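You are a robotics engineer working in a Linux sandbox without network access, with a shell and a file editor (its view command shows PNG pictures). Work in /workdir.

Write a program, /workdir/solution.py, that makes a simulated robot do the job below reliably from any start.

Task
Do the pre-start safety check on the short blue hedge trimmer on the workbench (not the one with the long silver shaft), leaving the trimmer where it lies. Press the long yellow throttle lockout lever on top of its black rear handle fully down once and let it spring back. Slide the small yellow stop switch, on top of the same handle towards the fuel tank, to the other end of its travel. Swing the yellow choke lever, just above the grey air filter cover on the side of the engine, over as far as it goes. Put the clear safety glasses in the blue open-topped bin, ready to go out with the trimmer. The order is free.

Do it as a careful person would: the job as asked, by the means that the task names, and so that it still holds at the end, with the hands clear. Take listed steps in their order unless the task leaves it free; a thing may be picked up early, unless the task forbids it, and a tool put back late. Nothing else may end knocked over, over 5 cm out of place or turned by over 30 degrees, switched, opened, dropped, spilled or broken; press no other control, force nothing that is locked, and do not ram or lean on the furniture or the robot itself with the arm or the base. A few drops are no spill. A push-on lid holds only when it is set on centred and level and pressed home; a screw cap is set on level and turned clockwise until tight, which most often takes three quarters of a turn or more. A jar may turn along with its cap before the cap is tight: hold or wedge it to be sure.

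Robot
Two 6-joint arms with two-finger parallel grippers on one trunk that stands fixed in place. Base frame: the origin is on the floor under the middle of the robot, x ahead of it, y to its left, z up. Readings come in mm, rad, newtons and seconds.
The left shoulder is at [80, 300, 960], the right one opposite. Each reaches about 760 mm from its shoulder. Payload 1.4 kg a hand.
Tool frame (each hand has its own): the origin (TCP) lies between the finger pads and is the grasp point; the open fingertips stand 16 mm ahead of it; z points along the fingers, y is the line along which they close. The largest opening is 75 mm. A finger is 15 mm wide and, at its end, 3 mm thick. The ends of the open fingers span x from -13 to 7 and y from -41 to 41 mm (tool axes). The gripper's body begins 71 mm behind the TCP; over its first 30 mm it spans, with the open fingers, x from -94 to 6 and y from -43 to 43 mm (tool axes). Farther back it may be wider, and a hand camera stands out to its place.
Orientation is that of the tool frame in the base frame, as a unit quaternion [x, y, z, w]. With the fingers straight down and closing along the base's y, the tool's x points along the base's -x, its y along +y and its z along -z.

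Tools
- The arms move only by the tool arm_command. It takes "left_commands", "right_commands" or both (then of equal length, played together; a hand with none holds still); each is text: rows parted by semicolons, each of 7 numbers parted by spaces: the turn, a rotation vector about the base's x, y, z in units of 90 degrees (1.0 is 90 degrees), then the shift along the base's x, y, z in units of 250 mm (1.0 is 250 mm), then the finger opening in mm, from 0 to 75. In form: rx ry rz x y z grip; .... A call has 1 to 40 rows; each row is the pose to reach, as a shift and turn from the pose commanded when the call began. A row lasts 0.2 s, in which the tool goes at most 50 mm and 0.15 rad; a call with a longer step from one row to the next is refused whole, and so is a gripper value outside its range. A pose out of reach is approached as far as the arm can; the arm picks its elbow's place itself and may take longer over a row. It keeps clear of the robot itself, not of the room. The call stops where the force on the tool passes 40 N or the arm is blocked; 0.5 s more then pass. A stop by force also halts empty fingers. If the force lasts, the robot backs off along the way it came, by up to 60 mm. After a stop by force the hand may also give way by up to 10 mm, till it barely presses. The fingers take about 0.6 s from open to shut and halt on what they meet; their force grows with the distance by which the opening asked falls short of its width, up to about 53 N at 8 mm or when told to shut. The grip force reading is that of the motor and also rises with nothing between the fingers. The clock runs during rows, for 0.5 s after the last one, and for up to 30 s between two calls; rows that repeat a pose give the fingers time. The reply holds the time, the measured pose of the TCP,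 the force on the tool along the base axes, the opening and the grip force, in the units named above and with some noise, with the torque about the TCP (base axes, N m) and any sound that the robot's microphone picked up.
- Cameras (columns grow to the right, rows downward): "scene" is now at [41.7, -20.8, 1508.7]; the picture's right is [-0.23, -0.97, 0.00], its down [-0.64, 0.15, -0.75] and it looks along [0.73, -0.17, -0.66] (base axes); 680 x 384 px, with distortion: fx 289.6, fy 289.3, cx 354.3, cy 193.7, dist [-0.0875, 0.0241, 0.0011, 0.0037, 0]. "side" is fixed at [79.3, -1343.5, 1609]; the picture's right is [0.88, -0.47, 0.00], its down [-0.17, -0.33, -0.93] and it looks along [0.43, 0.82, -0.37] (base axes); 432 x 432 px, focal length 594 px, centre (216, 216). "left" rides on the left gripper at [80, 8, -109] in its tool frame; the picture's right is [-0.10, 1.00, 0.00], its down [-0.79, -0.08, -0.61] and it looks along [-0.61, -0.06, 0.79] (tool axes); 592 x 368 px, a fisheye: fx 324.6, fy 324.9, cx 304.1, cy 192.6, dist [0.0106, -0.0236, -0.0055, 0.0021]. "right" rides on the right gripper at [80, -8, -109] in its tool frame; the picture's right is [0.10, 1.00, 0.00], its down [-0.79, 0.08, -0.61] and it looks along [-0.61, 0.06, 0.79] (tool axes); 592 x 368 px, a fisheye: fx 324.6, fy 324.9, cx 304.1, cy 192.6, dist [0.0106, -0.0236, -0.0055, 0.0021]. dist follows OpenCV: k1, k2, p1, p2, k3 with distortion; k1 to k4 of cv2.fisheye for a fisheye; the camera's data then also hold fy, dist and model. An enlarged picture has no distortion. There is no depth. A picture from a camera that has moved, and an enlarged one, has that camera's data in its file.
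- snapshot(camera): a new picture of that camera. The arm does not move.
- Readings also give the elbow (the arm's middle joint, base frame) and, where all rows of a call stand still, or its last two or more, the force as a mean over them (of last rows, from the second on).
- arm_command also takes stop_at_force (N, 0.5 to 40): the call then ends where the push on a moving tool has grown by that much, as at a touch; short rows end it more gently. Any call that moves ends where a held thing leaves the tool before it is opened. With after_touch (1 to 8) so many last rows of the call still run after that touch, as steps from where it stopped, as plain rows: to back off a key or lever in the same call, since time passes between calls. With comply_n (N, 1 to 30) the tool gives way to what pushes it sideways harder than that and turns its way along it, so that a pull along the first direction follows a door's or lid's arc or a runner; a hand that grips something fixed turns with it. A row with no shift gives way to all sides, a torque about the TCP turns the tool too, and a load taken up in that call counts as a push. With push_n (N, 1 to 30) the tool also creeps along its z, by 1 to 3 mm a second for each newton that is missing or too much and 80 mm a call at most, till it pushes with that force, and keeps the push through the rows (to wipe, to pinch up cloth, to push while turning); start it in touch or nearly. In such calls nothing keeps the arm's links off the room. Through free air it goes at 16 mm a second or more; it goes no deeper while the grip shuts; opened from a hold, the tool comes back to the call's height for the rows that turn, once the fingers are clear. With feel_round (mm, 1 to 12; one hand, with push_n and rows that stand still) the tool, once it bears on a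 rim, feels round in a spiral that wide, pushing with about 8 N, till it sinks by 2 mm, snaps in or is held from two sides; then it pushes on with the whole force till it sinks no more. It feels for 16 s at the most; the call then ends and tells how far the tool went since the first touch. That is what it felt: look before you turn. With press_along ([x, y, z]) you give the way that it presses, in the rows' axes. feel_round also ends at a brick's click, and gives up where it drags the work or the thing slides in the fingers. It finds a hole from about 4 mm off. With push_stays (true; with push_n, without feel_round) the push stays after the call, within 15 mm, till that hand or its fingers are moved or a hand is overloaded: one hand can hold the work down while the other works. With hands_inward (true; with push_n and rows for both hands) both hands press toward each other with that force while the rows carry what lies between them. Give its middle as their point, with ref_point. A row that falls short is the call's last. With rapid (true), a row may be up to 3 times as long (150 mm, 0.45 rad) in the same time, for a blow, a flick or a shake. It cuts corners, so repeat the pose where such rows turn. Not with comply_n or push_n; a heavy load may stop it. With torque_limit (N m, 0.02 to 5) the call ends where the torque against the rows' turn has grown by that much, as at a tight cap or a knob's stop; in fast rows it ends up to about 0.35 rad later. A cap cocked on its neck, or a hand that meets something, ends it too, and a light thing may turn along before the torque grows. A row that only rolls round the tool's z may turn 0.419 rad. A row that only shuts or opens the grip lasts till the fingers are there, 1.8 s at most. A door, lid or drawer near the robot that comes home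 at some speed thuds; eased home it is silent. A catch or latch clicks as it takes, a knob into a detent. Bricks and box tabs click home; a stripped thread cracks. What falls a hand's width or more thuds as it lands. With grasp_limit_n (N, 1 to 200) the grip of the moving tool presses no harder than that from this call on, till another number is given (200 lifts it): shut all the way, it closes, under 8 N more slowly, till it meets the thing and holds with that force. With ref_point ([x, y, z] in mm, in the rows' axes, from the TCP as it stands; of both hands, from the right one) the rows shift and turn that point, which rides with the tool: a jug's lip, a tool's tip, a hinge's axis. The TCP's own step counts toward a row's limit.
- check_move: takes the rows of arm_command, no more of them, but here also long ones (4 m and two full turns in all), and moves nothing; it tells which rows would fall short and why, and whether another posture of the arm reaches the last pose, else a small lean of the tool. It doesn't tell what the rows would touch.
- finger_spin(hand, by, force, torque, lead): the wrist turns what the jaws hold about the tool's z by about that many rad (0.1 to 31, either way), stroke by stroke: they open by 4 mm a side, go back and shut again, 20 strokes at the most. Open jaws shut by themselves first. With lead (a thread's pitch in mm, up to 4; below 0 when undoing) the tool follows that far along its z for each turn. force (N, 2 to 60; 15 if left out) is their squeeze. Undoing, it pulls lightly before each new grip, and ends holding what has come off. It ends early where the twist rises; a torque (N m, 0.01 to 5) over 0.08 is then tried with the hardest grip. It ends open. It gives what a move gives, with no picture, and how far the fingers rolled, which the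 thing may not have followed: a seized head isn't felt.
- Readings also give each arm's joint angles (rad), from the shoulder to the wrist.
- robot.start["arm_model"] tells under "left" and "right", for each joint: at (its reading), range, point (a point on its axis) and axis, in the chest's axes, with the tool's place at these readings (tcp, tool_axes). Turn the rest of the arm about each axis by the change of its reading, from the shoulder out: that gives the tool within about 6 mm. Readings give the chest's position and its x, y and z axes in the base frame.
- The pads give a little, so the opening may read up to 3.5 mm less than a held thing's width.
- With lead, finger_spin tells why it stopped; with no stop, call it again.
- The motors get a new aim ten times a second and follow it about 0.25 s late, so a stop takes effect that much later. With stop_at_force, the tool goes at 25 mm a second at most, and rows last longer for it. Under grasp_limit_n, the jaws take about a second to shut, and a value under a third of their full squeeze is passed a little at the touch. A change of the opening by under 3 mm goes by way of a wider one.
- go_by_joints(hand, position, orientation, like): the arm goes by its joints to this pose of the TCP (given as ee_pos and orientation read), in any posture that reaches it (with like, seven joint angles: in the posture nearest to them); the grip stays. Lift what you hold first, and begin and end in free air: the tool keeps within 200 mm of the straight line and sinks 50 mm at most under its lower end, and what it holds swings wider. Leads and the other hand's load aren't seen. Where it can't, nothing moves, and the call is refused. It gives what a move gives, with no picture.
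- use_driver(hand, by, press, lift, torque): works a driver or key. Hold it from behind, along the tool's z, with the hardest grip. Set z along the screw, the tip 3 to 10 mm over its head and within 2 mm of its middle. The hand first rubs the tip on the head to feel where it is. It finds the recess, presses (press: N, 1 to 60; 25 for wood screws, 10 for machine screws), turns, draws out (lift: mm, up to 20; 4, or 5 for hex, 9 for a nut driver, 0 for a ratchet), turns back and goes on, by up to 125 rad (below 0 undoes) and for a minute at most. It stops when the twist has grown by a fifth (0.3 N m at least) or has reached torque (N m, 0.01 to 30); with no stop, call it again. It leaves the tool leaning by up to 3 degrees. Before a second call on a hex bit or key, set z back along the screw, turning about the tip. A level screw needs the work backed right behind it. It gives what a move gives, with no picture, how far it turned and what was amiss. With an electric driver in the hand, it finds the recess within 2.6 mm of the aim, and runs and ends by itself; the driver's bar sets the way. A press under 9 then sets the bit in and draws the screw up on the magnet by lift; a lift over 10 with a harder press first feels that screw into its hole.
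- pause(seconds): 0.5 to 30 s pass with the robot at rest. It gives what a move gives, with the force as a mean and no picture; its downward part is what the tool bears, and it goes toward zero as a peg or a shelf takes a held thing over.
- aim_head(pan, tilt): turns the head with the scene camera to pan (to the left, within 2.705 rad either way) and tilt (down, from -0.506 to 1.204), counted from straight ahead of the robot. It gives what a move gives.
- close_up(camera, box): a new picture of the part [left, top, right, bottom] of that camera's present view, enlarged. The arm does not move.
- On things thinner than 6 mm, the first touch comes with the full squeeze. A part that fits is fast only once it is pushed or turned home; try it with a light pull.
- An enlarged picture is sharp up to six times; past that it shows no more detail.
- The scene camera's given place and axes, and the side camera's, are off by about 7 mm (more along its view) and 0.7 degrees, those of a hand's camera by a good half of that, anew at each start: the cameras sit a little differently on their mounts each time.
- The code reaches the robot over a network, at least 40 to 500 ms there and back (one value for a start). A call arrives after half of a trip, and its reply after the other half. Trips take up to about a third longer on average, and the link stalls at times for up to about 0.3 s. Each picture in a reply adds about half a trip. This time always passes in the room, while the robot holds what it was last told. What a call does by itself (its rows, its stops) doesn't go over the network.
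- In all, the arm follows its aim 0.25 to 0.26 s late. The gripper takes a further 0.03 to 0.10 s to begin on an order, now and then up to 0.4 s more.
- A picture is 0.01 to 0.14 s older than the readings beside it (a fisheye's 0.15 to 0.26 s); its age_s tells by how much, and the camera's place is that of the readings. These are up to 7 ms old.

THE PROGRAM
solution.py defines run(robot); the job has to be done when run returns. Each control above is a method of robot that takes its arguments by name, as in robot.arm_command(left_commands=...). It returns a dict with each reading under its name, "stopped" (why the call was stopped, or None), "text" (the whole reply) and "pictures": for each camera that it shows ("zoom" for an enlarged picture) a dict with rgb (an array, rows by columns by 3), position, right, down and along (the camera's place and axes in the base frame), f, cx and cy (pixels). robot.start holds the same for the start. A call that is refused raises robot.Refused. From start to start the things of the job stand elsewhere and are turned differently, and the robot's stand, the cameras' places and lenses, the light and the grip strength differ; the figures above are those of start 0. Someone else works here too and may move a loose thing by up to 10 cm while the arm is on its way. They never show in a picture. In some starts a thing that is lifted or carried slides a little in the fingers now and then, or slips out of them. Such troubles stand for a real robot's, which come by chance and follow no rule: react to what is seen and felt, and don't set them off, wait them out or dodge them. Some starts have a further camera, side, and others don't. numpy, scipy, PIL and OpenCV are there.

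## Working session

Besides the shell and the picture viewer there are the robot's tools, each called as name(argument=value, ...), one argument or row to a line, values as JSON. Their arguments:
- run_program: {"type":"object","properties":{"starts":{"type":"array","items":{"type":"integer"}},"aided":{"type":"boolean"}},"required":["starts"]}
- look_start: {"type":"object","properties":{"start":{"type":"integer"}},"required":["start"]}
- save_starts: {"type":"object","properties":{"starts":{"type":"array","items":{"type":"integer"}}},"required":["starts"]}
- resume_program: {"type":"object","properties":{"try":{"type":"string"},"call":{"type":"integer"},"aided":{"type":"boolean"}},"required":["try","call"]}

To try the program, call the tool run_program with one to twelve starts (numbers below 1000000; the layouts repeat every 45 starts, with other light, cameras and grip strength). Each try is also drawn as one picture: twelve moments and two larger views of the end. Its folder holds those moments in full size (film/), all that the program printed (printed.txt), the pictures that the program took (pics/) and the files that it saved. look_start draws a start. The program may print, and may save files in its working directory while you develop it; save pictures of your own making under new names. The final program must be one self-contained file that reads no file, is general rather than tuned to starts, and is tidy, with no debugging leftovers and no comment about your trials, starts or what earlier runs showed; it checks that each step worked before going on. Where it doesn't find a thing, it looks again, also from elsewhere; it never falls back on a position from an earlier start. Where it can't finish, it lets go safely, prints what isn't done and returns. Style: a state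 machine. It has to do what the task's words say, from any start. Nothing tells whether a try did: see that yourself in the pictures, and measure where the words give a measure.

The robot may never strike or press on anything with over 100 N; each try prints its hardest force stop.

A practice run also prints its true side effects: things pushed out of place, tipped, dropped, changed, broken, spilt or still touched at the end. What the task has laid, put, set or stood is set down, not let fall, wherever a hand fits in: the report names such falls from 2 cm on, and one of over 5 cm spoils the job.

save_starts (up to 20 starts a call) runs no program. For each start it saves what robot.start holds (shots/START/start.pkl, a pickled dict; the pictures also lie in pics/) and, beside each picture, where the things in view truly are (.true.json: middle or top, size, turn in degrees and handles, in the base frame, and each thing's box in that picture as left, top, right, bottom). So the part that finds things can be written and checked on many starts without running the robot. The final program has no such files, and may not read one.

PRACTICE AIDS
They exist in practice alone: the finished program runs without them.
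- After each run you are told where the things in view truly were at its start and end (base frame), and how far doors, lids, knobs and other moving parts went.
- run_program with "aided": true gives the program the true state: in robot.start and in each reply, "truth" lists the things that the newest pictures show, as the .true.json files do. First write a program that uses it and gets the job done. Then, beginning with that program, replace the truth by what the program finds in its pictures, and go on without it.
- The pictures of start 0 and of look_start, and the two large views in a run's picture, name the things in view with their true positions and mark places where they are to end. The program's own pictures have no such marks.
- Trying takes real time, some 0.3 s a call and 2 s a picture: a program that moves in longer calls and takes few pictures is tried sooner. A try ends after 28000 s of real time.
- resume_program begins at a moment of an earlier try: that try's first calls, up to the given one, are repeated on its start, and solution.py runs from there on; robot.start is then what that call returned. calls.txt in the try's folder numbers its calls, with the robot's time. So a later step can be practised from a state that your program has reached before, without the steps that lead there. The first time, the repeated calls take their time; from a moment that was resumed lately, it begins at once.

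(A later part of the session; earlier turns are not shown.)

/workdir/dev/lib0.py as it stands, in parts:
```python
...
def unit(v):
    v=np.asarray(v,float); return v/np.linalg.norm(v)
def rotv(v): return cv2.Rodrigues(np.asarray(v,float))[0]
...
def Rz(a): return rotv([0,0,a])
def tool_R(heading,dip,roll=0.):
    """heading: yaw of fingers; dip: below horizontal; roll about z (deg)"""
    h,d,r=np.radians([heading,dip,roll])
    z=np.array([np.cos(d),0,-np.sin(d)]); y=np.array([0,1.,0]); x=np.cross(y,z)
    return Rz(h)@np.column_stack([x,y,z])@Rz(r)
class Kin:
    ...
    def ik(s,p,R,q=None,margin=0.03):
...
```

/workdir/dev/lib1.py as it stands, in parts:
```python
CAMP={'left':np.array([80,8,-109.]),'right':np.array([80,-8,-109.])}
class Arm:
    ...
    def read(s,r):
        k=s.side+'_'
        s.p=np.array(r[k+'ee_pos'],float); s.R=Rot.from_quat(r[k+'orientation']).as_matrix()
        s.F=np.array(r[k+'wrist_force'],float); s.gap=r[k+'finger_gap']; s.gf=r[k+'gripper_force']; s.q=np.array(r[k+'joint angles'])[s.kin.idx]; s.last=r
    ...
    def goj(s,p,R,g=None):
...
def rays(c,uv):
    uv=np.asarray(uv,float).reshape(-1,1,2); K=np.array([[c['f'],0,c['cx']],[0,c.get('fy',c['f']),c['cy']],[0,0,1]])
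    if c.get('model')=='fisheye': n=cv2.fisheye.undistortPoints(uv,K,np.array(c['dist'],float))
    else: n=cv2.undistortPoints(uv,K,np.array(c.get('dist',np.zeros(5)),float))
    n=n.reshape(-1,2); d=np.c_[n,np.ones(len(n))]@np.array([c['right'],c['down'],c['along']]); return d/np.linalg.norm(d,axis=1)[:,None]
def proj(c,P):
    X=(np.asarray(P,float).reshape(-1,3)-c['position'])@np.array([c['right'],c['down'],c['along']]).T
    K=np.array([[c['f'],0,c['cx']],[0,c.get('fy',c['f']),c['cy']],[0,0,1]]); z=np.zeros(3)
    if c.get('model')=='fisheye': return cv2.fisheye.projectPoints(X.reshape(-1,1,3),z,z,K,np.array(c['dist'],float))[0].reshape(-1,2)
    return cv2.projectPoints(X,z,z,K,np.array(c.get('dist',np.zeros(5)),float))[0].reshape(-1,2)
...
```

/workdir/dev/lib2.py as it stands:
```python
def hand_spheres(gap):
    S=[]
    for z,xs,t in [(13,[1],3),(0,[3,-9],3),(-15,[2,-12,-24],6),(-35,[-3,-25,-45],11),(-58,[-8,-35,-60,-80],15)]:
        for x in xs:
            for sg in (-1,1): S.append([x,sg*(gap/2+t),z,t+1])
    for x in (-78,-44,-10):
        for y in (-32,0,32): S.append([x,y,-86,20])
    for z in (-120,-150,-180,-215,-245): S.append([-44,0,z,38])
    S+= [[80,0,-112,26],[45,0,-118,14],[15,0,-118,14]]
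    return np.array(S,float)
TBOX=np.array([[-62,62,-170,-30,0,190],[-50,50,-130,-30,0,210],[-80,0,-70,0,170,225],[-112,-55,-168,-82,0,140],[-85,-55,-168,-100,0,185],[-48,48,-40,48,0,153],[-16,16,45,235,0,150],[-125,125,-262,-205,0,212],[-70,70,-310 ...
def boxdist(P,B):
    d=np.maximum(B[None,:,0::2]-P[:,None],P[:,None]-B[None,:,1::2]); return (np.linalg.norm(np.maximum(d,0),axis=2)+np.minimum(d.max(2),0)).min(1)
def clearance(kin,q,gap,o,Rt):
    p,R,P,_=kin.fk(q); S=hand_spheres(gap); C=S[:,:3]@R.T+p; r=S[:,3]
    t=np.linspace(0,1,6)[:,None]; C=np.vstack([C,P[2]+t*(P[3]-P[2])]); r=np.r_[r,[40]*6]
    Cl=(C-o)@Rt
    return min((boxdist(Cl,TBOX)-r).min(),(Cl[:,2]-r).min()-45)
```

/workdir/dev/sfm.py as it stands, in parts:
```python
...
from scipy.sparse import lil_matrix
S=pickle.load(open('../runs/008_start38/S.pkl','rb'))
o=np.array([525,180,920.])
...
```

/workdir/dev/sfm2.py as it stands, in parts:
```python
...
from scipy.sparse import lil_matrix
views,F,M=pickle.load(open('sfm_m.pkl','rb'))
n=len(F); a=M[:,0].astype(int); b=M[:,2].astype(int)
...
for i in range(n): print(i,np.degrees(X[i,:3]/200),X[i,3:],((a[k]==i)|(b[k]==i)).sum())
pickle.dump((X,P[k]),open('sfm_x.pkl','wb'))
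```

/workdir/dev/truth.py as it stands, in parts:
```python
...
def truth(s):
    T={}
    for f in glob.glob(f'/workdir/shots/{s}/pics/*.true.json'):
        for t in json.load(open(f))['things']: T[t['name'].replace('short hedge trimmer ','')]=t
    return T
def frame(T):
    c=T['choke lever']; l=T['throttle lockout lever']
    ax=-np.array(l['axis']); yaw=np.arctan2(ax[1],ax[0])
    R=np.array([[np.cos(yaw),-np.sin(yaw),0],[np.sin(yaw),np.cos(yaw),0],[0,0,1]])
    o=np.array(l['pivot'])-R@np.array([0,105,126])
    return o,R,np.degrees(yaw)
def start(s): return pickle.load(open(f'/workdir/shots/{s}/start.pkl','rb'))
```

```bash
cd /workdir/dev; cat > sfm3.py <<'E'
import pickle,numpy as np,cv2
from lib0 import *
exec(open('lib1.py').read())
S=pickle.load(open('../runs/008_start38/S.pkl','rb')); o=np.array([525,180,920.])
views,F,M=pickle.load(open('sfm_m.pkl','rb')); X,P=pickle.load(open('sfm_x.pkl','rb'))
C=[]
for vi,(v,x) in enumerate(zip(views,X)):
    if vi==28: continue
    for i in v:
        c=dict(S[i]); R=rotv(x[:3]/200); c['position']=S[v[0]]['position']-o+x[3:]
        for k in('right','down','along'): c[k]=R@c[k]
        c['view']=vi; C.append(c)
pickle.dump(C,open('cams.pkl','wb'))
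def ortho(cs,org,ex,ey,w,h,s):
    U,V=np.meshgrid(np.arange(w*s)/s,np.arange(h*s)/s); P=np.array(org)+U[...,None]*np.array(ex)+V[...,None]*np.array(ey)
    I=[]
    for c in cs:
        uv=proj(c,P).astype(np.float32).reshape(h*s,w*s,2)
        I.append(cv2.remap(c['rgb'].astype(np.float32),uv[...,0],uv[...,1],cv2.INTER_LINEAR,borderValue=(np.nan,)*3))
    return np.nan_to_num(np.nanmedian(I,0)).astype(np.uint8)
def grid(im,y0,z0,s,sy=-1,st=10):
    im=(255*(im/255.)**.65).astype(np.uint8).copy(); ov=im.copy()
    for i in range(0,im.shape[1],st*s): cv2.line(ov,(i,0),(i,9999),(0,255,0),1)
    for i in range(0,im.shape[0],st*s): cv2.line(ov,(0,i),(9999,i),(0,255,0),1)
    im=cv2.addWeighted(im,.8,ov,.2,0)
    for i in range(0,im.shape[1],2*st*s): cv2.putText(im,str(y0+sy*i//s),(i,12),0,.4,(255,0,255))
    for i in range(0,im.shape[0],st*s): cv2.putText(im,str(z0-i//s),(0,i),0,.4,(255,0,255))
    return im
if __name__=='__main__':
    import warnings; warnings.simplefilter('ignore')
    from PIL import Image
    cs=[c for c in C if 1<=c['view']<=14 and 'parent' in c]
    print([(c['view'],c['position']) for c in C if 'parent' in c])
    A=grid(ortho(cs,[-13,250,170],[0,-1,0],[0,0,-1],290,170,4),250,170,4)
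    Image.fromarray(A).save('v.png')
E
python3 sfm3.py
```

```text
[(1, array([-209.2,  274.9,  132.5])), (2, array([-166.2,  289.1,  170.1])), (3, array([-238.5,  157.9,  207.7])), (4, array([-239.7,  102.1,  117.8])), (5, array([-217.7,  157.2,  163. ])), (6, array([-275. ,  155.2,  195.3])), (7, array([-261.7,   26.9,  110.6])), (8, array([-252.8,  192.3,   97.7])), (9, array([-251.9,   93. ,   95.3])), (10, array([-226.6,  135.6,  183.1])), (11, array([-235.5,  219.6,  140.6])), (12, array([-237.1,   62.2,  161.8])), (13, array([-196.5,  217.6,  186.8])), (14, array([-208.2,  181.9,  158.5])), (15, array([-296.1,  -92.2,  196. ])), (16, array([-288.9, -136. ,  115.7])), (17, array([-292.5, -107.3,  105.8])), (18, array([-284.3, -172.1,  122.2])), (19, array([-302.2,  -99.8,  160.9])), (20, array([-289.9,   -3.4,  155.8])), (21, array([-291.2, -115.6,  144.6])), (22, array([-286.2,  -79.3,  173. ])), (23, array([-312.9,  -98.9,  110.1])), (24, array([-298.3, -103.5,  217.1])), (25, array([-280.7, -120.3,  117.3])), (26, array([-299.1, -121.2,  196.4])), (27, array([-225.2,  196.7,  105. ])), (29, array([-227.6,  158.9,  131. ])), (30, array([-201.3,  147.9,  135.4])), (31, array([-248.4,   99.9,  119.6])), (32, array([-200.8,  178.8,  190.7]))]
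```

View /workdir/dev/v.png

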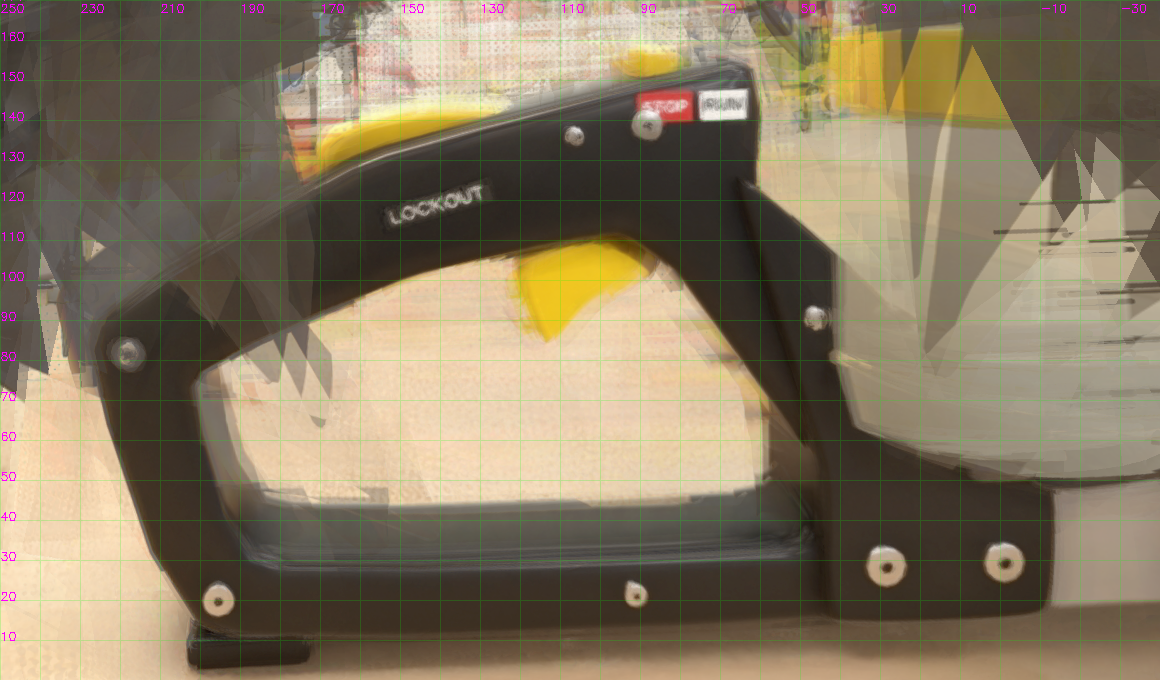

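```bash
cd /workdir/dev; cat > t.py <<'E'
from sfm3 import *
import warnings; warnings.simplefilter('ignore')
from PIL import Image
cs=[c for c in C if 15<=c['view']<=26 and 'parent' in c]
A=grid(ortho(cs,[-55,50,220],[0,-1,0],[0,0,-1],260,200,3),50,220,3)
B=cs[0]['rgb']; 
Image.fromarray(np.hstack([A[:592],B])).save('v.png')
E
python3 t.py
```

```text
(no output)
```

View /workdir/dev/v.png

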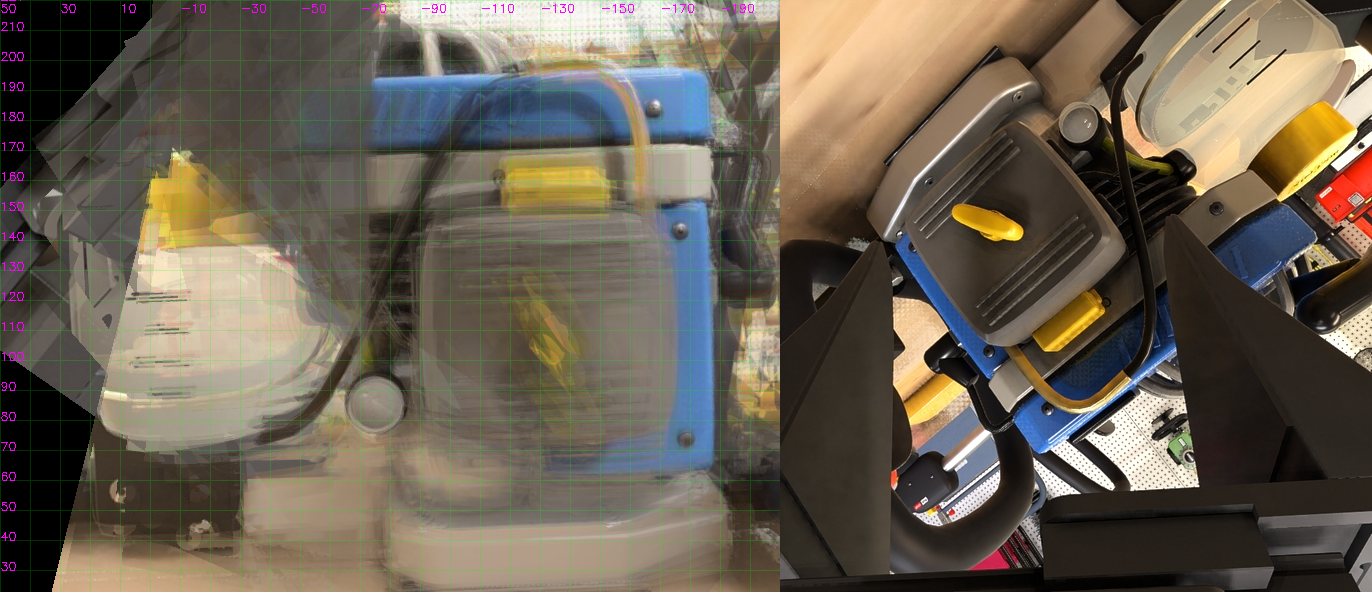

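```bash
cd /workdir/dev; cat > carve.py <<'E'
from lib0 import *
exec(open('lib1.py').read())
import pickle,sys
from scipy import ndimage as ni
C=[c for c in pickle.load(open(sys.argv[1],'rb')) if 'model' not in c]
def yel(rgb):
    f=rgb.astype(np.float32); r,g,b=f[...,0],f[...,1],f[...,2]
    return ((np.minimum(r,g*1.25)-b)/(r+12)>.62)&(g>.6*r)&(r>35)
def notfinger(rgb): return np.ones(rgb.shape[:2],bool)
parts={'lever':([0,145,133],[14,45,22],range(0,15)),'switch':([0,88,153],[14,14,12],range(0,15)),'trigger':([0,105,98],[14,25,22],range(0,15)),'cap':([0,0,150],[35,35,22],range(0,33)),'choke':([-65,-134,155],[22,26,16],[0]+list(range(15,27))),'knob':([-107,-130,110],[16,20,24],[0]+list(range(15,27)))}
for n,(c0,h,vs) in parts.items():
    st=1 if n in('cap','lever') else .7
    G=np.stack(np.meshgrid(*[np.arange(a-b,a+b,st) for a,b in zip(c0,h)],indexing='ij'),-1); P=G.reshape(-1,3)
    Y=np.zeros(len(P));N=np.zeros(len(P)); k=0
    ms=[]
    for c in C:
        if c['view'] not in vs: continue
        X=(P-c['position'])@np.array([c['right'],c['down'],c['along']]).T; uv=np.round(X[:,:2]/X[:,2:]*c['f']+[c['cx'],c['cy']]).astype(int); H,W=c['rgb'].shape[:2]
        ok=(uv>=0).all(1)&(uv[:,0]<W)&(uv[:,1]<H)
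        if ok.mean()<.95: continue
        m=np.zeros(len(P),bool); m[ok]=yel(c['rgb'])[uv[ok,1],uv[ok,0]]; ms.append(m)
    ms=np.array(ms); core=ms.mean(0)>=np.quantile(ms.mean(0),.985); ms=ms[ms[:,core].mean(1)>.85]
    m=ms.mean(0)>=.85; print(n,len(ms),P[m].min(0),P[m].max(0),(P[m].min(0)+P[m].max(0))/2,P[m].max(0)-P[m].min(0))
E
python3 carve.py cams.pkl
```

```text
lever 11 [-14 132 128] [  4 171 141] [ -5.  151.5 134.5] [18 39 13]
switch 12 [-14.   78.9 151.5] [  7.   88.  156.4] [ -3.5  83.5 153.9] [21.   9.1  4.9]
trigger 16 [-14.   88.4  80.9] [ 12.6 117.8 107.5] [ -0.7 103.1  94.2] [26.6 29.4 26.6]
cap 11 [-33 -17 142] [ 25  25 163] [ -4.    4.  152.5] [58 42 21]
choke 14 [ -87.  -148.1  155.8] [ -55.5 -118.7  163.5] [ -71.2 -133.4  159.6] [31.5 29.4  7.7]
knob 13 [-123.  -136.7  103.5] [ -91.5 -119.9  126.6] [-107.2 -128.3  115.1] [31.5 16.8 23.1]
```

```bash
cd /workdir; cat > dev/e4.py <<'E'
import pickle
def run(robot):
    rng=np.random.default_rng(2)
    A={'left':Arm(robot,'left'),'right':Arm(robot,'right')}
    o=np.array([525,180,920.]); S=[]; Rt=np.eye(3)
    home={'left':([330,380,1200],tool_R(0,40)),'right':([330,-300,1200],tool_R(0,40))}
    for k,a in A.items(): a.goj(*home[k],g=75)
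    for side,tgt,n,hs,rolls in [('left',[-62,-131,140],5,(-60,-20),(0,0)),('left',[-62,-131,140],5,(-50,0),(-118,-85)),('right',[-62,-131,140],5,(30,65),(-20,20)),('right',[-62,-131,140],5,(20,60),(-118,-85)),('right',[-62,-131,140],4,(10,50),(85,118)),('left',[0,110,120],4,(-40,10),(-118,-85)),('left',[0,110,120],4,(-30,30),(85,118)),('left',[0,-40,120],4,(-40,0),(-30,30))]:
        a=A[side]; tg=o+tgt; k=0; tries=0
        while k<n and tries<1500:
            tries+=1
            R=tool_R(rng.uniform(*hs),rng.uniform(20,70),rng.uniform(*rolls))
            al=R@np.array([-.61,0,.79]); d=rng.uniform(170,260)
            p=tg-al*d-R@CAMP[side]+rng.normal(0,8,3)
            q=a.kin.ik(p,R,a.q)
            if q is None: continue
            if min(clearance(a.kin,a.q+(q-a.q)*t,75,o,Rt) for t in np.linspace(0.1,1,10))<16: continue
            a.goj(p,R,g=75); k+=1
            c=robot.snapshot(camera=side)['pictures'][side]; c['side']=side; c['tcp']=a.p; c['R']=a.R; S.append(c)
            u,v=np.clip(proj(c,tg)[0],[130,130],[592-130,368-130]).astype(int).tolist()
            z=robot.close_up(camera=side,box=[u-130,v-130,u+130,v+130])['pictures']['zoom']; z['side']=side; z['parent']=len(S)-1; S.append(z)
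        print(side,tgt,k)
        a.goj(*home[side])
    pickle.dump(S,open('S.pkl','wb'))
E
cat dev/lib0.py dev/lib1.py dev/lib2.py dev/e4.py > solution.py
```

```text
(no output)
```

run_program(
  starts=[38],
)

```text
start 38: the program ran to its end; ended at 85 s after 88 calls; force stops 0; side effects: trimmer lockout was not taken as far as it goes; trimmer choke was not taken as far as it goes; picture: runs/009_start38/film.png
truly, at the start (base frame, mm): short hedge trimmer throttle lockout lever middle [525.0, 320.0, 1046.0], turned to -0.0 degrees (shut 0.0, open 9.0); short hedge trimmer stop switch middle [525.0, 261.0, 1065.0], slid to -0.0 (shut 0.0, open 11.0); short hedge trimmer choke lever middle [463.0, 49.0, 1065.0], turned to 0.0 degrees (shut 0.0, open 45.0); safety glasses middle [435.0, -178.0, 941.0], turned -5.0 degrees; parts bin middle [535.0, -354.0, 982.0], turned 88.0 degrees; short hedge trimmer throttle trigger middle [525.0, 282.0, 1012.0], turned to -0.0 degrees (shut 0.0, open 22.0); short hedge trimmer starter handle middle [480.0, 145.0, 1123.0], slid to -0.0 (shut 0.0, open 450.0); short hedge trimmer fuel cap middle [525.0, 180.0, 1062.0], turned -90.0 degrees; short hedge trimmer filter cover knob middle [421.0, 55.0, 1023.0], turned to 0.0 degrees (shut 0.0, open 90.0); short hedge trimmer air filter cover middle [436.0, 55.0, 1024.0], turned to 0.0 degrees (shut 0.0, open 100.0); short hedge trimmer middle [527.0, 136.0, 1024.0], turned -90.0 degrees; short hedge trimmer spark plug boot middle [490.0, -20.0, 1036.0], turned to -0.0 degrees (shut 0.0, open 38.0); safety glasses right temple middle [441.0, -154.0, 947.0], turned to -0.0 degrees (shut 0.0, open 88.0); safety glasses left temple middle [433.0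, -147.0, 947.0], turned to -0.0 degrees (shut 0.0, open 88.0)
truly, at the end (base frame, mm): short hedge trimmer throttle lockout lever middle [525.0, 320.0, 1046.0], turned to -0.0 degrees (shut 0.0, open 9.0); short hedge trimmer stop switch middle [525.0, 261.0, 1065.0], slid to -0.0 (shut 0.0, open 11.0); short hedge trimmer choke lever middle [463.0, 49.0, 1065.0], turned to 0.0 degrees (shut 0.0, open 45.0); safety glasses middle [435.0, -178.0, 941.0], turned -5.0 degrees; parts bin middle [535.0, -354.0, 982.0], turned 88.0 degrees; short hedge trimmer throttle trigger middle [525.0, 282.0, 1012.0], turned to -0.0 degrees (shut 0.0, open 22.0); short hedge trimmer starter handle middle [480.0, 145.0, 1123.0], slid to -0.0 (shut 0.0, open 450.0); short hedge trimmer fuel cap middle [525.0, 180.0, 1062.0], turned -90.0 degrees; safety glasses right temple middle [441.0, -154.0, 947.0], turned to -0.0 degrees (shut 0.0, open 88.0); safety glasses left temple middle [433.0, -147.0, 947.0], turned to -0.0 degrees (shut 0.0, open 88.0); short hedge trimmer spark plug boot middle [490.0, -20.0, 1036.0], turned to -0.0 degrees (shut 0.0, open 38.0); short hedge trimmer filter cover knob middle [421.0, 55.0, 1023.0], turned to 0.0 degrees (shut 0.0, open 90.0); short hedge trimmer air filter cover middle [436.0, 55.0, 1024.0], turned to 0.0 degrees (shut 0.0, open 100.0); short hedge trimmer middle [527.0, 136.0, 1024.0], turned -90.0 degrees
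truly, parts that move: short hedge trimmer throttle lockout lever turns from 0 (shut) to 9 (open) degrees: -0 at the start, -0 to -0 on the way, -0 at the end; short hedge trimmer stop switch slides from 0 (shut) to 11 (open) mm: -0 at the start, -0 to -0 on the way, -0 at the end; short hedge trimmer choke lever turns from 0 (shut) to 45 (open) degrees: 0 at the start, 0 to 0 on the way, 0 at the end; short hedge trimmer throttle trigger turns from 0 (shut) to 22 (open) degrees: -0 at the start, -0 to -0 on the way, -0 at the end; short hedge trimmer starter handle slides from 0 (shut) to 450 (open) mm: -0 at the start, -0 to -0 on the way, -0 at the end; short hedge trimmer filter cover knob turns from 0 (shut) to 90 (open) degrees: 0 at the start, 0 to 0 on the way, 0 at the end; short hedge trimmer air filter cover turns from 0 (shut) to 100 (open) degrees: 0 at the start, 0 to 0 on the way, 0 at the end; short hedge trimmer spark plug boot turns from 0 (shut) to 38 (open) degrees: -0 at the start, -0 to -0 on the way, -0 at the end
left [-62, -131, 140] 5
left [-62, -131, 140] 5
right [-62, -131, 140] 0
right [-62, -131, 140] 0
right [-62, -131, 140] 4
left [0, 110, 120] 4
left [0, 110, 120] 4
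left [0, -40, 120] 4
```

```bash
cd /workdir/dev; cat > sfm4.py <<'E'
import pickle,numpy as np,cv2,sys,json,glob
from lib0 import *
exec(open('lib1.py').read())
from PIL import Image
from scipy.sparse import lil_matrix,csr_matrix
from scipy.sparse.linalg import spsolve
from scipy.optimize._numdiff import approx_derivative
C=[]; view=-1
def add(c,o,new=True):
    global view
    c=dict(c); c['position']=np.array(c['position'])-o
    for k in('right','down','along'): c[k]=np.array(c[k])
    view+=new; c['view']=view; C.append(c)
o=np.array([525,180,920.])
S=pickle.load(open('../runs/008_start38/S.pkl','rb'))
for i,c in enumerate(S):
    if 'model' not in c: add(c,o,i==0 or i>3)
for c in pickle.load(open('../runs/009_start38/S.pkl','rb')):
    if 'model' not in c: add(c,o)
for c in pickle.load(open('../runs/007_start38/S.pkl','rb'))[6:]:
    if 'model' not in c: add(c,o)
for i in (1,2,3):
    c=json.load(open(f'../runs/004_start0/pics/00{i}_zoom.json')); c['rgb']=np.array(Image.open(f'../runs/004_start0/pics/00{i}_zoom.png').convert('RGB')); add(c,np.array([690,54,920.]),i==1)
n=view+1
sift=cv2.SIFT_create(contrastThreshold=0.01,edgeThreshold=8)
F=[[[],[],[],None] for _ in range(n)]
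for c in C:
    g=cv2.cvtColor(c['rgb'],cv2.COLOR_RGB2GRAY); g=(255*(g/255.)**.6).astype(np.uint8)
    kp,de=sift.detectAndCompute(g,None); r=rays(c,np.array([k.pt for k in kp])-0.25)
    f=F[c['view']]; f[0].append(np.sqrt(de/de.sum(1)[:,None])); f[1].append(r); f[2].append(c['f']/np.maximum(1,np.array([k.size for k in kp])/4)); f[3]=c['position']
F=[(np.vstack(f[0]).astype(np.float32),np.vstack(f[1]),np.concatenate(f[2]),f[3]) for f in F]
M=[]
for a in range(n):
    for b in range(a+1,n):
        D=2-2*F[a][0]@F[b][0].T; ib=D.argmin(1); ia=np.arange(len(D)); d1=D[ia,ib]; mut=D.argmin(0)[ib]==ia
        D[F[b][1][ib]@F[b][1].T>.99997]=9; k=mut&(d1<.72*D.min(1)); ia,ib=ia[k],ib[k]
        da,db=F[a][1][ia],F[b][1][ib]; w=F[b][3]-F[a][3]
        bb=(da*db).sum(1); den=np.maximum(1-bb*bb,1e-6); s=(da@w-bb*(db@w))/den; t=(bb*(da@w)-db@w)/den
        Pa=F[a][3]+s[:,None]*da; Pb=F[b][3]+t[:,None]*db; P=(Pa+Pb)/2
        ok=(np.linalg.norm(Pa-Pb,axis=1)<22)&(s>60)&(t>60)&(abs(P[:,0])<140)&(abs(P[:,1])<320)&(P[:,2]>5)&(P[:,2]<240)&(bb<.99)
        for x,y in zip(ia[ok],ib[ok]): M.append((a,x,b,y))
M=np.array(M); print(n,len(M))
a=M[:,0]; b=M[:,2]
da=np.array([F[i][1][j] for i,j in zip(a,M[:,1])]); db=np.array([F[i][1][j] for i,j in zip(b,M[:,3])])
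fa=np.array([F[i][2][j] for i,j in zip(a,M[:,1])]); fb=np.array([F[i][2][j] for i,j in zip(b,M[:,3])])
C0=np.array([f[3] for f in F])
def geo(x,k):
    x=x.reshape(n,6); R=Rot.from_rotvec(x[:,:3]/200).as_matrix(); C=C0+x[:,3:]
    A=np.einsum('nij,nj->ni',R[a[k]],da[k]); B=np.einsum('nij,nj->ni',R[b[k]],db[k]); w=C[b[k]]-C[a[k]]
    nn=np.cross(A,B); nl=np.linalg.norm(nn,axis=1); d=(nn*w).sum(1)/nl
    bb=(A*B).sum(1); den=1-bb*bb; s=((A*w).sum(1)-bb*(B*w).sum(1))/den; t=(bb*(A*w).sum(1)-(B*w).sum(1))/den
    return d/np.hypot(s/fa[k],t/fb[k]),(C[a[k]]+s[:,None]*A+C[b[k]]+t[:,None]*B)/2
x=np.zeros(n*6)
for sc in (15,8,4,3,2,1.5,1,.7,.5,.4,.4,.3):
    r,_=geo(x,np.arange(len(a))); k=np.where(abs(r)<sc*4)[0]; w=1/np.sqrt(1+(r[k]/sc)**2)/sc
    rows=np.r_[np.tile(np.arange(len(k)),12),len(k)+np.arange(n*6)]; cols=np.r_[np.concatenate([a[k]*6+j for j in range(6)]+[b[k]*6+j for j in range(6)]),np.arange(n*6)]
    J=csr_matrix((np.ones(len(rows)),(rows,cols)))
    for it in range(2):
        f=lambda x:np.r_[geo(x,k)[0]*w,x/8]
        JJ=approx_derivative(f,x,method='2-point',abs_step=1e-4,sparsity=J).tocsr()
        x=x-np.linalg.solve((JJ.T@JJ).toarray(),JJ.T@f(x))
print(len(k),np.median(abs(geo(x,k)[0])))
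r,P=geo(x,np.arange(len(a))); k=abs(r)<.6
X=x.reshape(n,6); cnt=[((a[k]==i)|(b[k]==i)).sum() for i in range(n)]; print(np.array(cnt))
out=[]
for c in C:
    if cnt[c['view']]<40: continue
    R=rotv(X[c['view'],:3]/200); c['position']=c['position']+X[c['view'],3:]
    for kk in('right','down','along'): c[kk]=R@c[kk]
    out.append(c)
pickle.dump(out,open('cams2.pkl','wb'))
E
time python3 sfm4.py; sed -i 's/range(0,15)/range(99)/g; s/range(0,33)/range(99)/; s/\[0\]+list(range(15,27))/range(99)/g' carve.py; python3 carve.py cams2.pkl
```

```text
64 27939
11928 0.25636478395689044
[787 361 278 413 440 345 340 294 380 339 401 377 337 293 383 139 221 211 214 266 438 278 338 268 322 129 318 315  23 279 383 407 344 296 383 312 252 278 318 267 235 341 370 280 250 187 315 249 354
 301 171 214 245 121  35 370 365 350 288  41  50 174 178 585]
lever 13 [-14 130 125] [  2 170 140] [ -6.  150.  132.5] [16 40 15]
switch 18 [-11.9  77.5 148.7] [  8.4  87.3 154.3] [ -1.8  82.4 151.5] [20.3  9.8  5.6]
trigger 22 [-14.   88.4  79.5] [ 11.2 117.1 106.8] [ -1.4 102.8  93.2] [25.2 28.7 27.3]
cap 16 [-35 -18 139] [ 24  22 161] [ -5.5   2.  150. ] [59 40 22]
choke 27 [ -81.4 -148.8  153.7] [ -54.1 -119.4  162.1] [ -67.7 -134.1  157.9] [27.3 29.4  8.4]
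knob 17 [-117.4 -138.1  100.7] [ -91.5 -120.6  124.5] [-104.4 -129.4  112.6] [25.9 17.5 23.8]
real	0m49.079s
user	1m12.100s
sys	0m2.961s
```

```bash
cd /workdir/dev; cat > screws.py <<'E'
from lib0 import *
exec(open('lib1.py').read())
import pickle,sys
from scipy.optimize import least_squares
C=pickle.load(open('cams2.pkl','rb'))
def pin(c,P):
    X=(np.reshape(P,(-1,3))-c['position'])@np.array([c['right'],c['down'],c['along']]).T; return X[:,:2]/X[:,2:]*c['f']+[c['cx'],c['cy']]
def find(c,P,r,sg,W=6,s=3):
    n=int((W+1.7*r)*s); g=np.arange(-n,n+1)/s; U,V=np.meshgrid(g,g); Q=P+np.stack([0*U,U,V],-1)
    uv=pin(c,Q).astype(np.float32).reshape(*U.shape,2); H,Wd=c['rgb'].shape[:2]
    if uv.min()<0 or uv[...,0].max()>Wd-1 or uv[...,1].max()>H-1: return None
    im=cv2.remap(np.log(c['rgb'].max(2).astype(np.float32)+10),uv[...,0],uv[...,1],cv2.INTER_LINEAR)
    m=int(1.7*r*s); g=np.arange(-m,m+1)/s; d=np.hypot(*np.meshgrid(g,g)); T=(sg*np.clip((r-d)*2,-1,1)).astype(np.float32)
    cc=cv2.matchTemplate(im,T,cv2.TM_CCOEFF_NORMED); i,j=np.unravel_index(cc.argmax(),cc.shape)
    if min(i,j)==0 or max(i,j)==len(cc)-1 or cc[i,j]<.6: return None
    di=.5*(cc[i-1,j]-cc[i+1,j])/(cc[i-1,j]-2*cc[i,j]+cc[i+1,j]); dj=.5*(cc[i,j-1]-cc[i,j+1])/(cc[i,j-1]-2*cc[i,j]+cc[i,j+1])
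    return pin(c,P+np.array([0,j+dj-(len(cc)-1)/2,i+di-(len(cc)-1)/2])/s)[0],cc[i,j]
seeds={'S1':([-13,217,81],3.8,1),'S2':([-13,194.5,19],3.8,1),'S3':([-13,90,20.5],2.6,1),'S4':([-20,27.5,28],4.6,1),'S5':([-20,-2,29],4.6,1),'S6':([-13,45,90],2.6,1),'S7':([-13,105.5,134],2.4,1),'S8':([-13,87,137],3.6,1),
'D1':([-55,-168,183],3,-1),'D2':([-55,-177,142],3,-1),'D3':([-55,-179,72],3,-1),'D4':([-55,-44,156],3,-1)}
if __name__=='__main__':
  out={}
  for n,(P,r,sg) in seeds.items():
    P=np.array(P,float)
    for W in (9,6,3,2):
        ob=[(c,f) for c in C for f in [find(c,P,r,sg,W)] if f is not None]
        if len(ob)<3: break
        res=lambda P:np.concatenate([(pin(c,P)[0]-f[0])/c['f']*np.linalg.norm(P-c['position']) for c,f in ob])
        P=least_squares(res,P,loss='cauchy',f_scale=W/6).x
    print(n,len(ob),P,np.median(abs(res(P))).round(2),np.median([f[1] for c,f in ob]).round(2)); out[n]=P
  pickle.dump(out,open('screws.pkl','wb'))
E
python3 screws.py
```

```text
S1 12 [-15.2 216.8  81.9] 0.33 0.89
S2 15 [-13.7 194.6  19.9] 0.19 0.87
S3 22 [-13.5  90.9  20. ] 0.2 0.87
S4 27 [-15.5  29.5  27.9] 0.18 0.9
S5 25 [-15.   -0.1  28.3] 0.23 0.91
S6 31 [-17.7  48.   90.1] 0.14 0.85
S7 25 [-16.3 106.3 135. ] 0.09 0.87
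S8 16 [-15.8  81.  142. ] 0.11 0.63
D1 25 [ -57.1 -168.   179.6] 0.21 0.84
D2 24 [ -50.5 -178.   139.7] 0.15 0.87
D3 19 [ -50.3 -180.1   69.4] 0.19 0.89
D4 1 [-55. -44. 156.] 5.33 0.78
```

```bash
cd /workdir/dev; cat > t.py <<'E'
from lib0 import *
exec(open('lib1.py').read())
import pickle,warnings; warnings.simplefilter('ignore')
from PIL import Image
C=pickle.load(open('cams2.pkl','rb'))
src=open('sfm3.py').read(); exec(src[src.index('def ortho'):src.index("if __name__")])
def d(c,P): return unit(c['position']-P)
P=np.array([-76,-134,158.])
print([(i,(d(c,P)*10).round().astype(int).tolist()) for i,c in enumerate(C) if abs(proj(c,P)[0]-296).max()<230 and c['f']>650])
def crop(c,P,half,n=340):
    a=unit(P-c['position']); r=unit(np.cross(a,[0,0,1])); dn=np.cross(a,r)
    return ortho([c],P-half*r-half*dn,r,dn,1*int(2*half),int(2*half),int(n/(2*half)))
cs=[c for c in C if abs(proj(c,P)[0]-296).max()<230 and c['f']>650]
pick=[]
for w in ([-1,0,0],[-1,1,0],[-1,-1,0],[-1,0,1.5],[-1,1,1.2],[-1,-1,1.2],[-1,-.3,.5],[-.3,1,.4]):
    c=max([c for c in cs if not any(c is p for p in pick)],key=lambda c:d(c,P)@unit(w)); pick.append(c); print(d(c,P).round(2).tolist())
ims=[crop(c,P,34) for c in pick]
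Image.fromarray(np.vstack([np.hstack(ims[:4]),np.hstack(ims[4:])])).save('v.png')
E
python3 t.py
```

```text
[(0, [-7, -1, 7]), (2, [-7, -1, 7]), (37, [-7, 7, 2]), (39, [-8, 6, -1]), (44, [-7, -1, 7]), (48, [-8, 3, 5]), (60, [-8, -6, 1]), (61, [-4, -6, 7]), (62, [-8, 5, 3]), (63, [-6, -2, 8]), (64, [-8, 1, 6]), (66, [-8, 1, 6])]
[-0.82, 0.56, -0.14]
[-0.74, 0.65, 0.19]
[-0.79, -0.6, 0.09]
[-0.68, -0.08, 0.72]
[-0.8, 0.3, 0.51]
[-0.41, -0.57, 0.71]
[-0.72, -0.09, 0.69]
[-0.82, 0.51, 0.26]
```

View /workdir/dev/v.png

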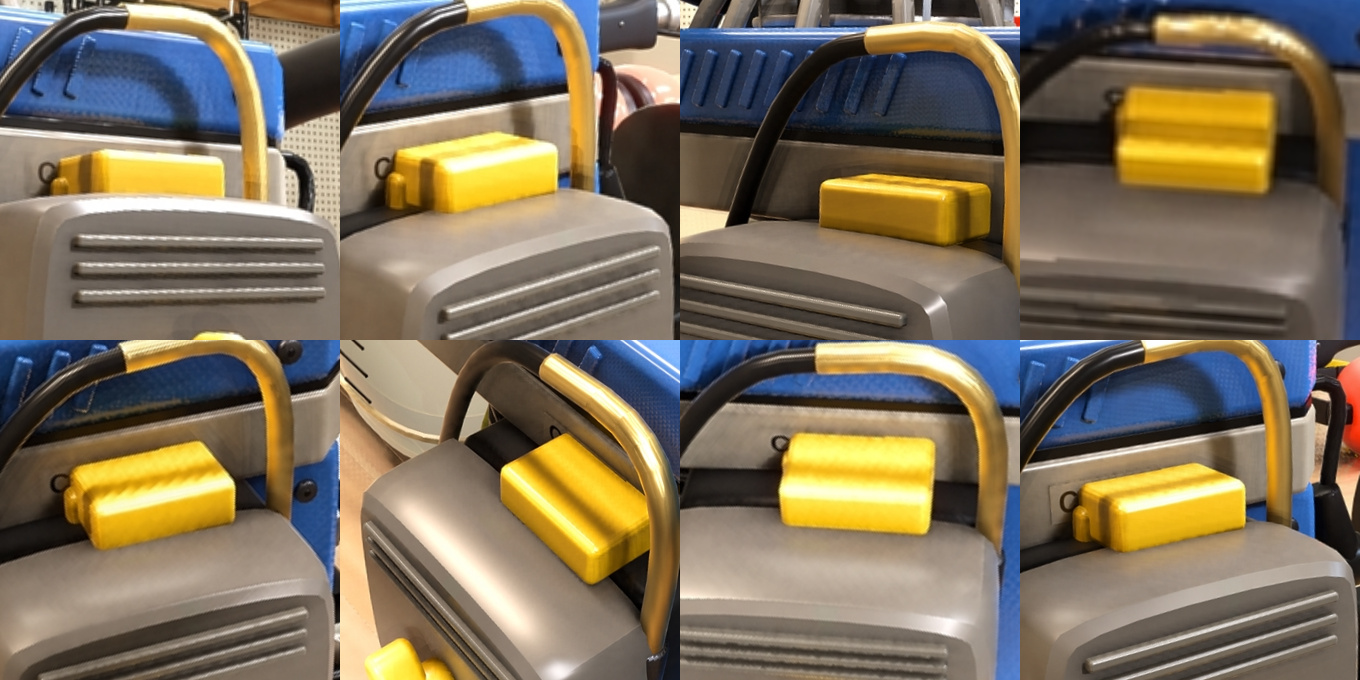

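```bash
cd /workdir/dev; cat > reach2.py <<'E'
from lib0 import *; from truth import *
for s in range(45):
    d=start(s);T=truth(s);o,R,yaw=frame(T)
    out=[]
    piv=np.array([-58,-117,148.])
    for side in ['left','right']:
        k=Kin(d,side)
        for h0 in (0,-8):
            best=None
            for dip in range(45,-1,-5):
                q=None; ok=True
                for a in (0,-15,-30,-45,-52):
                    Rt=tool_R(yaw+h0+a,dip); tip=o+R@(piv+Rz(np.radians(a))@[-2,-14,0]); q=k.ik(tip-16*Rt[:,2],Rt,q)
                    if q is None: ok=False;break
                if ok: best=dip;break
            out.append(best)
    print(s,o[:2],out,end=' | ' if s%3<2 else '\n')
E
python3 reach2.py
```

```text
0 [690.  54.] [15, 15, None, None] | 1 [690. 140.] [25, 25, None, None] | 2 [690. 170.] [30, 25, None, None]
3 [590. 201.] [45, 45, None, None] | 4 [690. 210.] [35, 30, None, None] | 5 [590.  32.] [25, 30, None, None]
6 [690. 187.] [30, 30, None, None] | 7 [740.  69.] [5, 10, None, None] | 8 [590. 165.] [45, 45, None, None]
9 [690. 125.] [25, 25, None, None] | 10 [690. 145.] [25, 25, None, None] | 11 [590. 122.] [40, 40, None, None]
12 [640.  -1.] [10, 15, None, None] | 13 [690. 153.] [30, 25, None, None] | 14 [590.  24.] [25, 25, None, None]
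15 [ 579.8 -537.2] [None, None, 35, None] | 16 [540.  94.] [40, 45, None, None] | 17 [590. 106.] [35, 40, None, None]
18 [627. 380.] [45, 40, None, None] | 19 [540. 130.] [45, 45, None, None] | 20 [590.  37.] [25, 30, None, None]
21 [590.  37.] [25, 30, None, None] | 22 [590.  63.] [30, 35, None, None] | 23 [740. 158.] [20, 15, None, None]
24 [690. 123.] [25, 25, None, None] | 25 [549. 130.] [45, 45, None, None] | 26 [590.  84.] [35, 35, None, None]
27 [590. 149.] [45, 45, None, None] | 28 [740. 197.] [20, 15, None, None] | 29 [640. 217.] [40, 40, None, None]
30 [690. 241.] [35, 30, None, None] | 31 [740.   3.] [None, None, None, None] | 32 [690. 227.] [35, 30, None, None]
33 [640. 204.] [40, 40, None, None] | 34 [640.  33.] [15, 20, None, None] | 35 [590. 145.] [40, 45, None, None]
36 [740. 198.] [20, 15, None, None] | 37 [590. 217.] [45, 45, None, None] | 38 [525. 180.] [45, 45, None, None]
39 [640. 217.] [40, 40, None, None] | 40 [590. 218.] [45, 45, None, None] | 41 [540. 203.] [45, 45, None, None]
42 [590.  66.] [30, 35, None, None] | 43 [690. 161.] [30, 25, None, None] | 44 [733. 180.] [25, 20, None, None]
```

```bash
cd /workdir/dev; cat > shp.py <<'E'
from lib0 import *
exec(open('lib1.py').read())
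import pickle,sys,itertools
from scipy.optimize import least_squares
from screws import pin
def box(c,h,ang=0):
    return np.array(list(itertools.product((-1,1),repeat=3)))*h@rotv([np.radians(ang),0,0]).T+c
def cyl(c,r,hh):
    a=np.arange(24)*np.pi/12; return np.array([[r*np.cos(t),r*np.sin(t),z] for z in(-hh,hh) for t in a])+c
SH={'choke':(lambda p:(box(p[:3],p[3:6]),1.3),[-66,-134,157,9,13,4]),
    'cap':(lambda p:(cyl(p[:3],p[3],p[4]),.8),[-2,2,150,23.5,10]),
    'knob':(lambda p:(box(p[:3],p[3:6],p[6]),2.5),[-108,-129,112.6,2,1.5,11,-25]),
    'switch':(lambda p:(box(p[:3],p[3:6],-8.6),1.3),[-1,82.4,150.5,4,3.8,3])}
def outline(c,V,r):
    uv=pin(c,V); h=cv2.convexHull(uv.astype(np.float32),returnPoints=False).ravel(); mid=uv[h].mean(0); out=[]
    for i,j in zip(h,np.roll(h,-1)):
        e=uv[j]-uv[i]; L=np.linalg.norm(e); n=np.array([e[1],-e[0]])/L; n*=np.sign(n@(uv[i]-mid)); k=int(round(L/4))
        for t in (np.arange(k)+.5)/max(k,1): out.append((i,j,t,*n))
    return np.array(out)
def pts(c,V,r,O):
    P=V[O[:,0].astype(int)]*(1-O[:,2:3])+V[O[:,1].astype(int)]*O[:,2:3]; s=c['f']/((P-c['position'])@c['along'])
    return pin(c,P)+O[:,3:]*(r*s)[:,None],s
def measure(c,V,r,W):
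    O=outline(c,V,r)
    if len(O)<4: return None
    uv,s=pts(c,V,r,O); w=int(W*s.mean())+3; t=np.arange(-w,w+.1,.5); Q=(uv[:,None]+t[None,:,None]*O[:,None,3:]).astype(np.float32)
    pr=cv2.remap(c['rgb'].astype(np.float32),Q[...,0],Q[...,1],cv2.INTER_LINEAR,borderValue=(np.nan,)*3)
    y=np.minimum(pr[...,0],pr[...,1])-pr[...,2]; rel=y/(pr[...,1]+10)
    g=(y[:,:-8]-y[:,8:]); ok=(rel[:,:-8]>.55)&(rel[:,8:]<.4); g2=np.where(ok,y[:,3:-5]-y[:,5:-3],0); g2=np.nan_to_num(g2)
    k=g2.argmax(1); good=g2.max(1)>5
    return O[good],(uv+t[k+4][:,None]*O[:,3:])[good]
if __name__=='__main__':
  C=pickle.load(open('cams2.pkl','rb')); res={}
  for n,(f,p0) in SH.items():
    p=np.array(p0,float)
    for W in (5,3,2,1.5,1.5):
        V,r=f(p); ob=[(c,m) for c in C if abs(pin(c,p[:3])[0]-296).max()<280 for m in [measure(c,V,r,W)] if m is not None and len(m[0])>5]
        def rs(p):
            V,r=f(p); o=[]
            for c,(O,m) in ob:
                uv,s=pts(c,V,r,O); o.append(((uv-m)*O[:,3:]).sum(1)/s)
            return np.concatenate(o+[(p-p0)*.02])
        p=least_squares(rs,p,loss='cauchy',f_scale=W/5).x
    print(n,len(ob),p,np.median(abs(rs(p))).round(2)); res[n]=p
  pickle.dump(res,open('shapes.pkl','wb'))
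E
python3 shp.py
```

```text
choke 36 [ -65.8 -134.2  156.4    8.3   14.1    3.8] 0.31
cap 41 [ -1.    0.4 149.7  23.1   9.4] 0.45
knob 31 [-106.8 -128.8  113.1    3.7    1.4   11.3  -31.2] 0.37
switch 27 [ -1.6  82.6 152.3   4.7   3.2   2.1] 0.24
```

```bash
cd /workdir/dev; cat > gauge.py <<'E'
from lib0 import *
exec(open('lib1.py').read())
import pickle,warnings; warnings.simplefilter('ignore')
from PIL import Image
C=pickle.load(open('cams2.pkl','rb'))
G=rotv([0,np.radians(-1.5),0])
T=lambda X:(np.array(X)-[-1,.4,149.7])@G.T/1.025+[0,0,142]
for n,P in pickle.load(open('screws.pkl','rb')).items(): print(n,T(P))
for n,P in pickle.load(open('shapes.pkl','rb')).items(): print(n,T(P[:3]),P[3:]/1.025)
for c in C:
    c['position']=T(c['position'])
    for k in('right','down','along'): c[k]=G@c[k]
pickle.dump(C,open('cams3.pkl','wb'))
src=open('sfm3.py').read(); exec(src[src.index('def ortho'):src.index("if __name__")])
P=np.array([0,110,140.])
cs=[c for c in C if abs(proj(c,P)[0]-296).max()<170 and abs(unit(c['position']-P)[2]-.03)<.13 and abs(unit(c['position']-P)[1])<.45]
print(len(cs))
A=grid(ortho(cs,[-5,190,160],[0,-1,0],[0,0,-1],140,50,8),190,160,8,st=5)
P=np.array([-55,-100,140.])
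cs=[c for c in C if abs(proj(c,P)[0]-296).max()<200 and unit(c['position']-P)[0]<-.8 and c['f']>500]
print(len(cs))
B=grid(ortho(cs,[-53,10,200],[0,-1,0],[0,0,-1],224,90,5),10,200,5)
Image.fromarray(np.vstack([A,B])).save('v.png')
E
python3 gauge.py
```

```text
S1 [-12.1 211.1  75.5]
S2 [ -9.1 189.5  15.1]
S3 [-8.8 88.3 15.2]
S4 [-11.1  28.4  22.8]
S5 [-10.6  -0.5  23.2]
S6 [-14.8  46.4  83.5]
S7 [-14.5 103.3 127.3]
S8 [-14.2  78.6 134.1]
D1 [ -55.5 -164.3  169.7]
D2 [ -48.  -174.1  131. ]
D3 [ -46.  -176.1   62.4]
D4 [-52.8 -43.3 146.8]
choke [ -63.4 -131.3  146.9] [ 8.1 13.7  3.7]
cap [ -0.   0. 142.] [22.6  9.1]
knob [-102.2 -126.1  103.6] [  3.6   1.4  11.  -30.4]
switch [ -0.6  80.2 144.5] [4.6 3.1 2. ]
6
21
```

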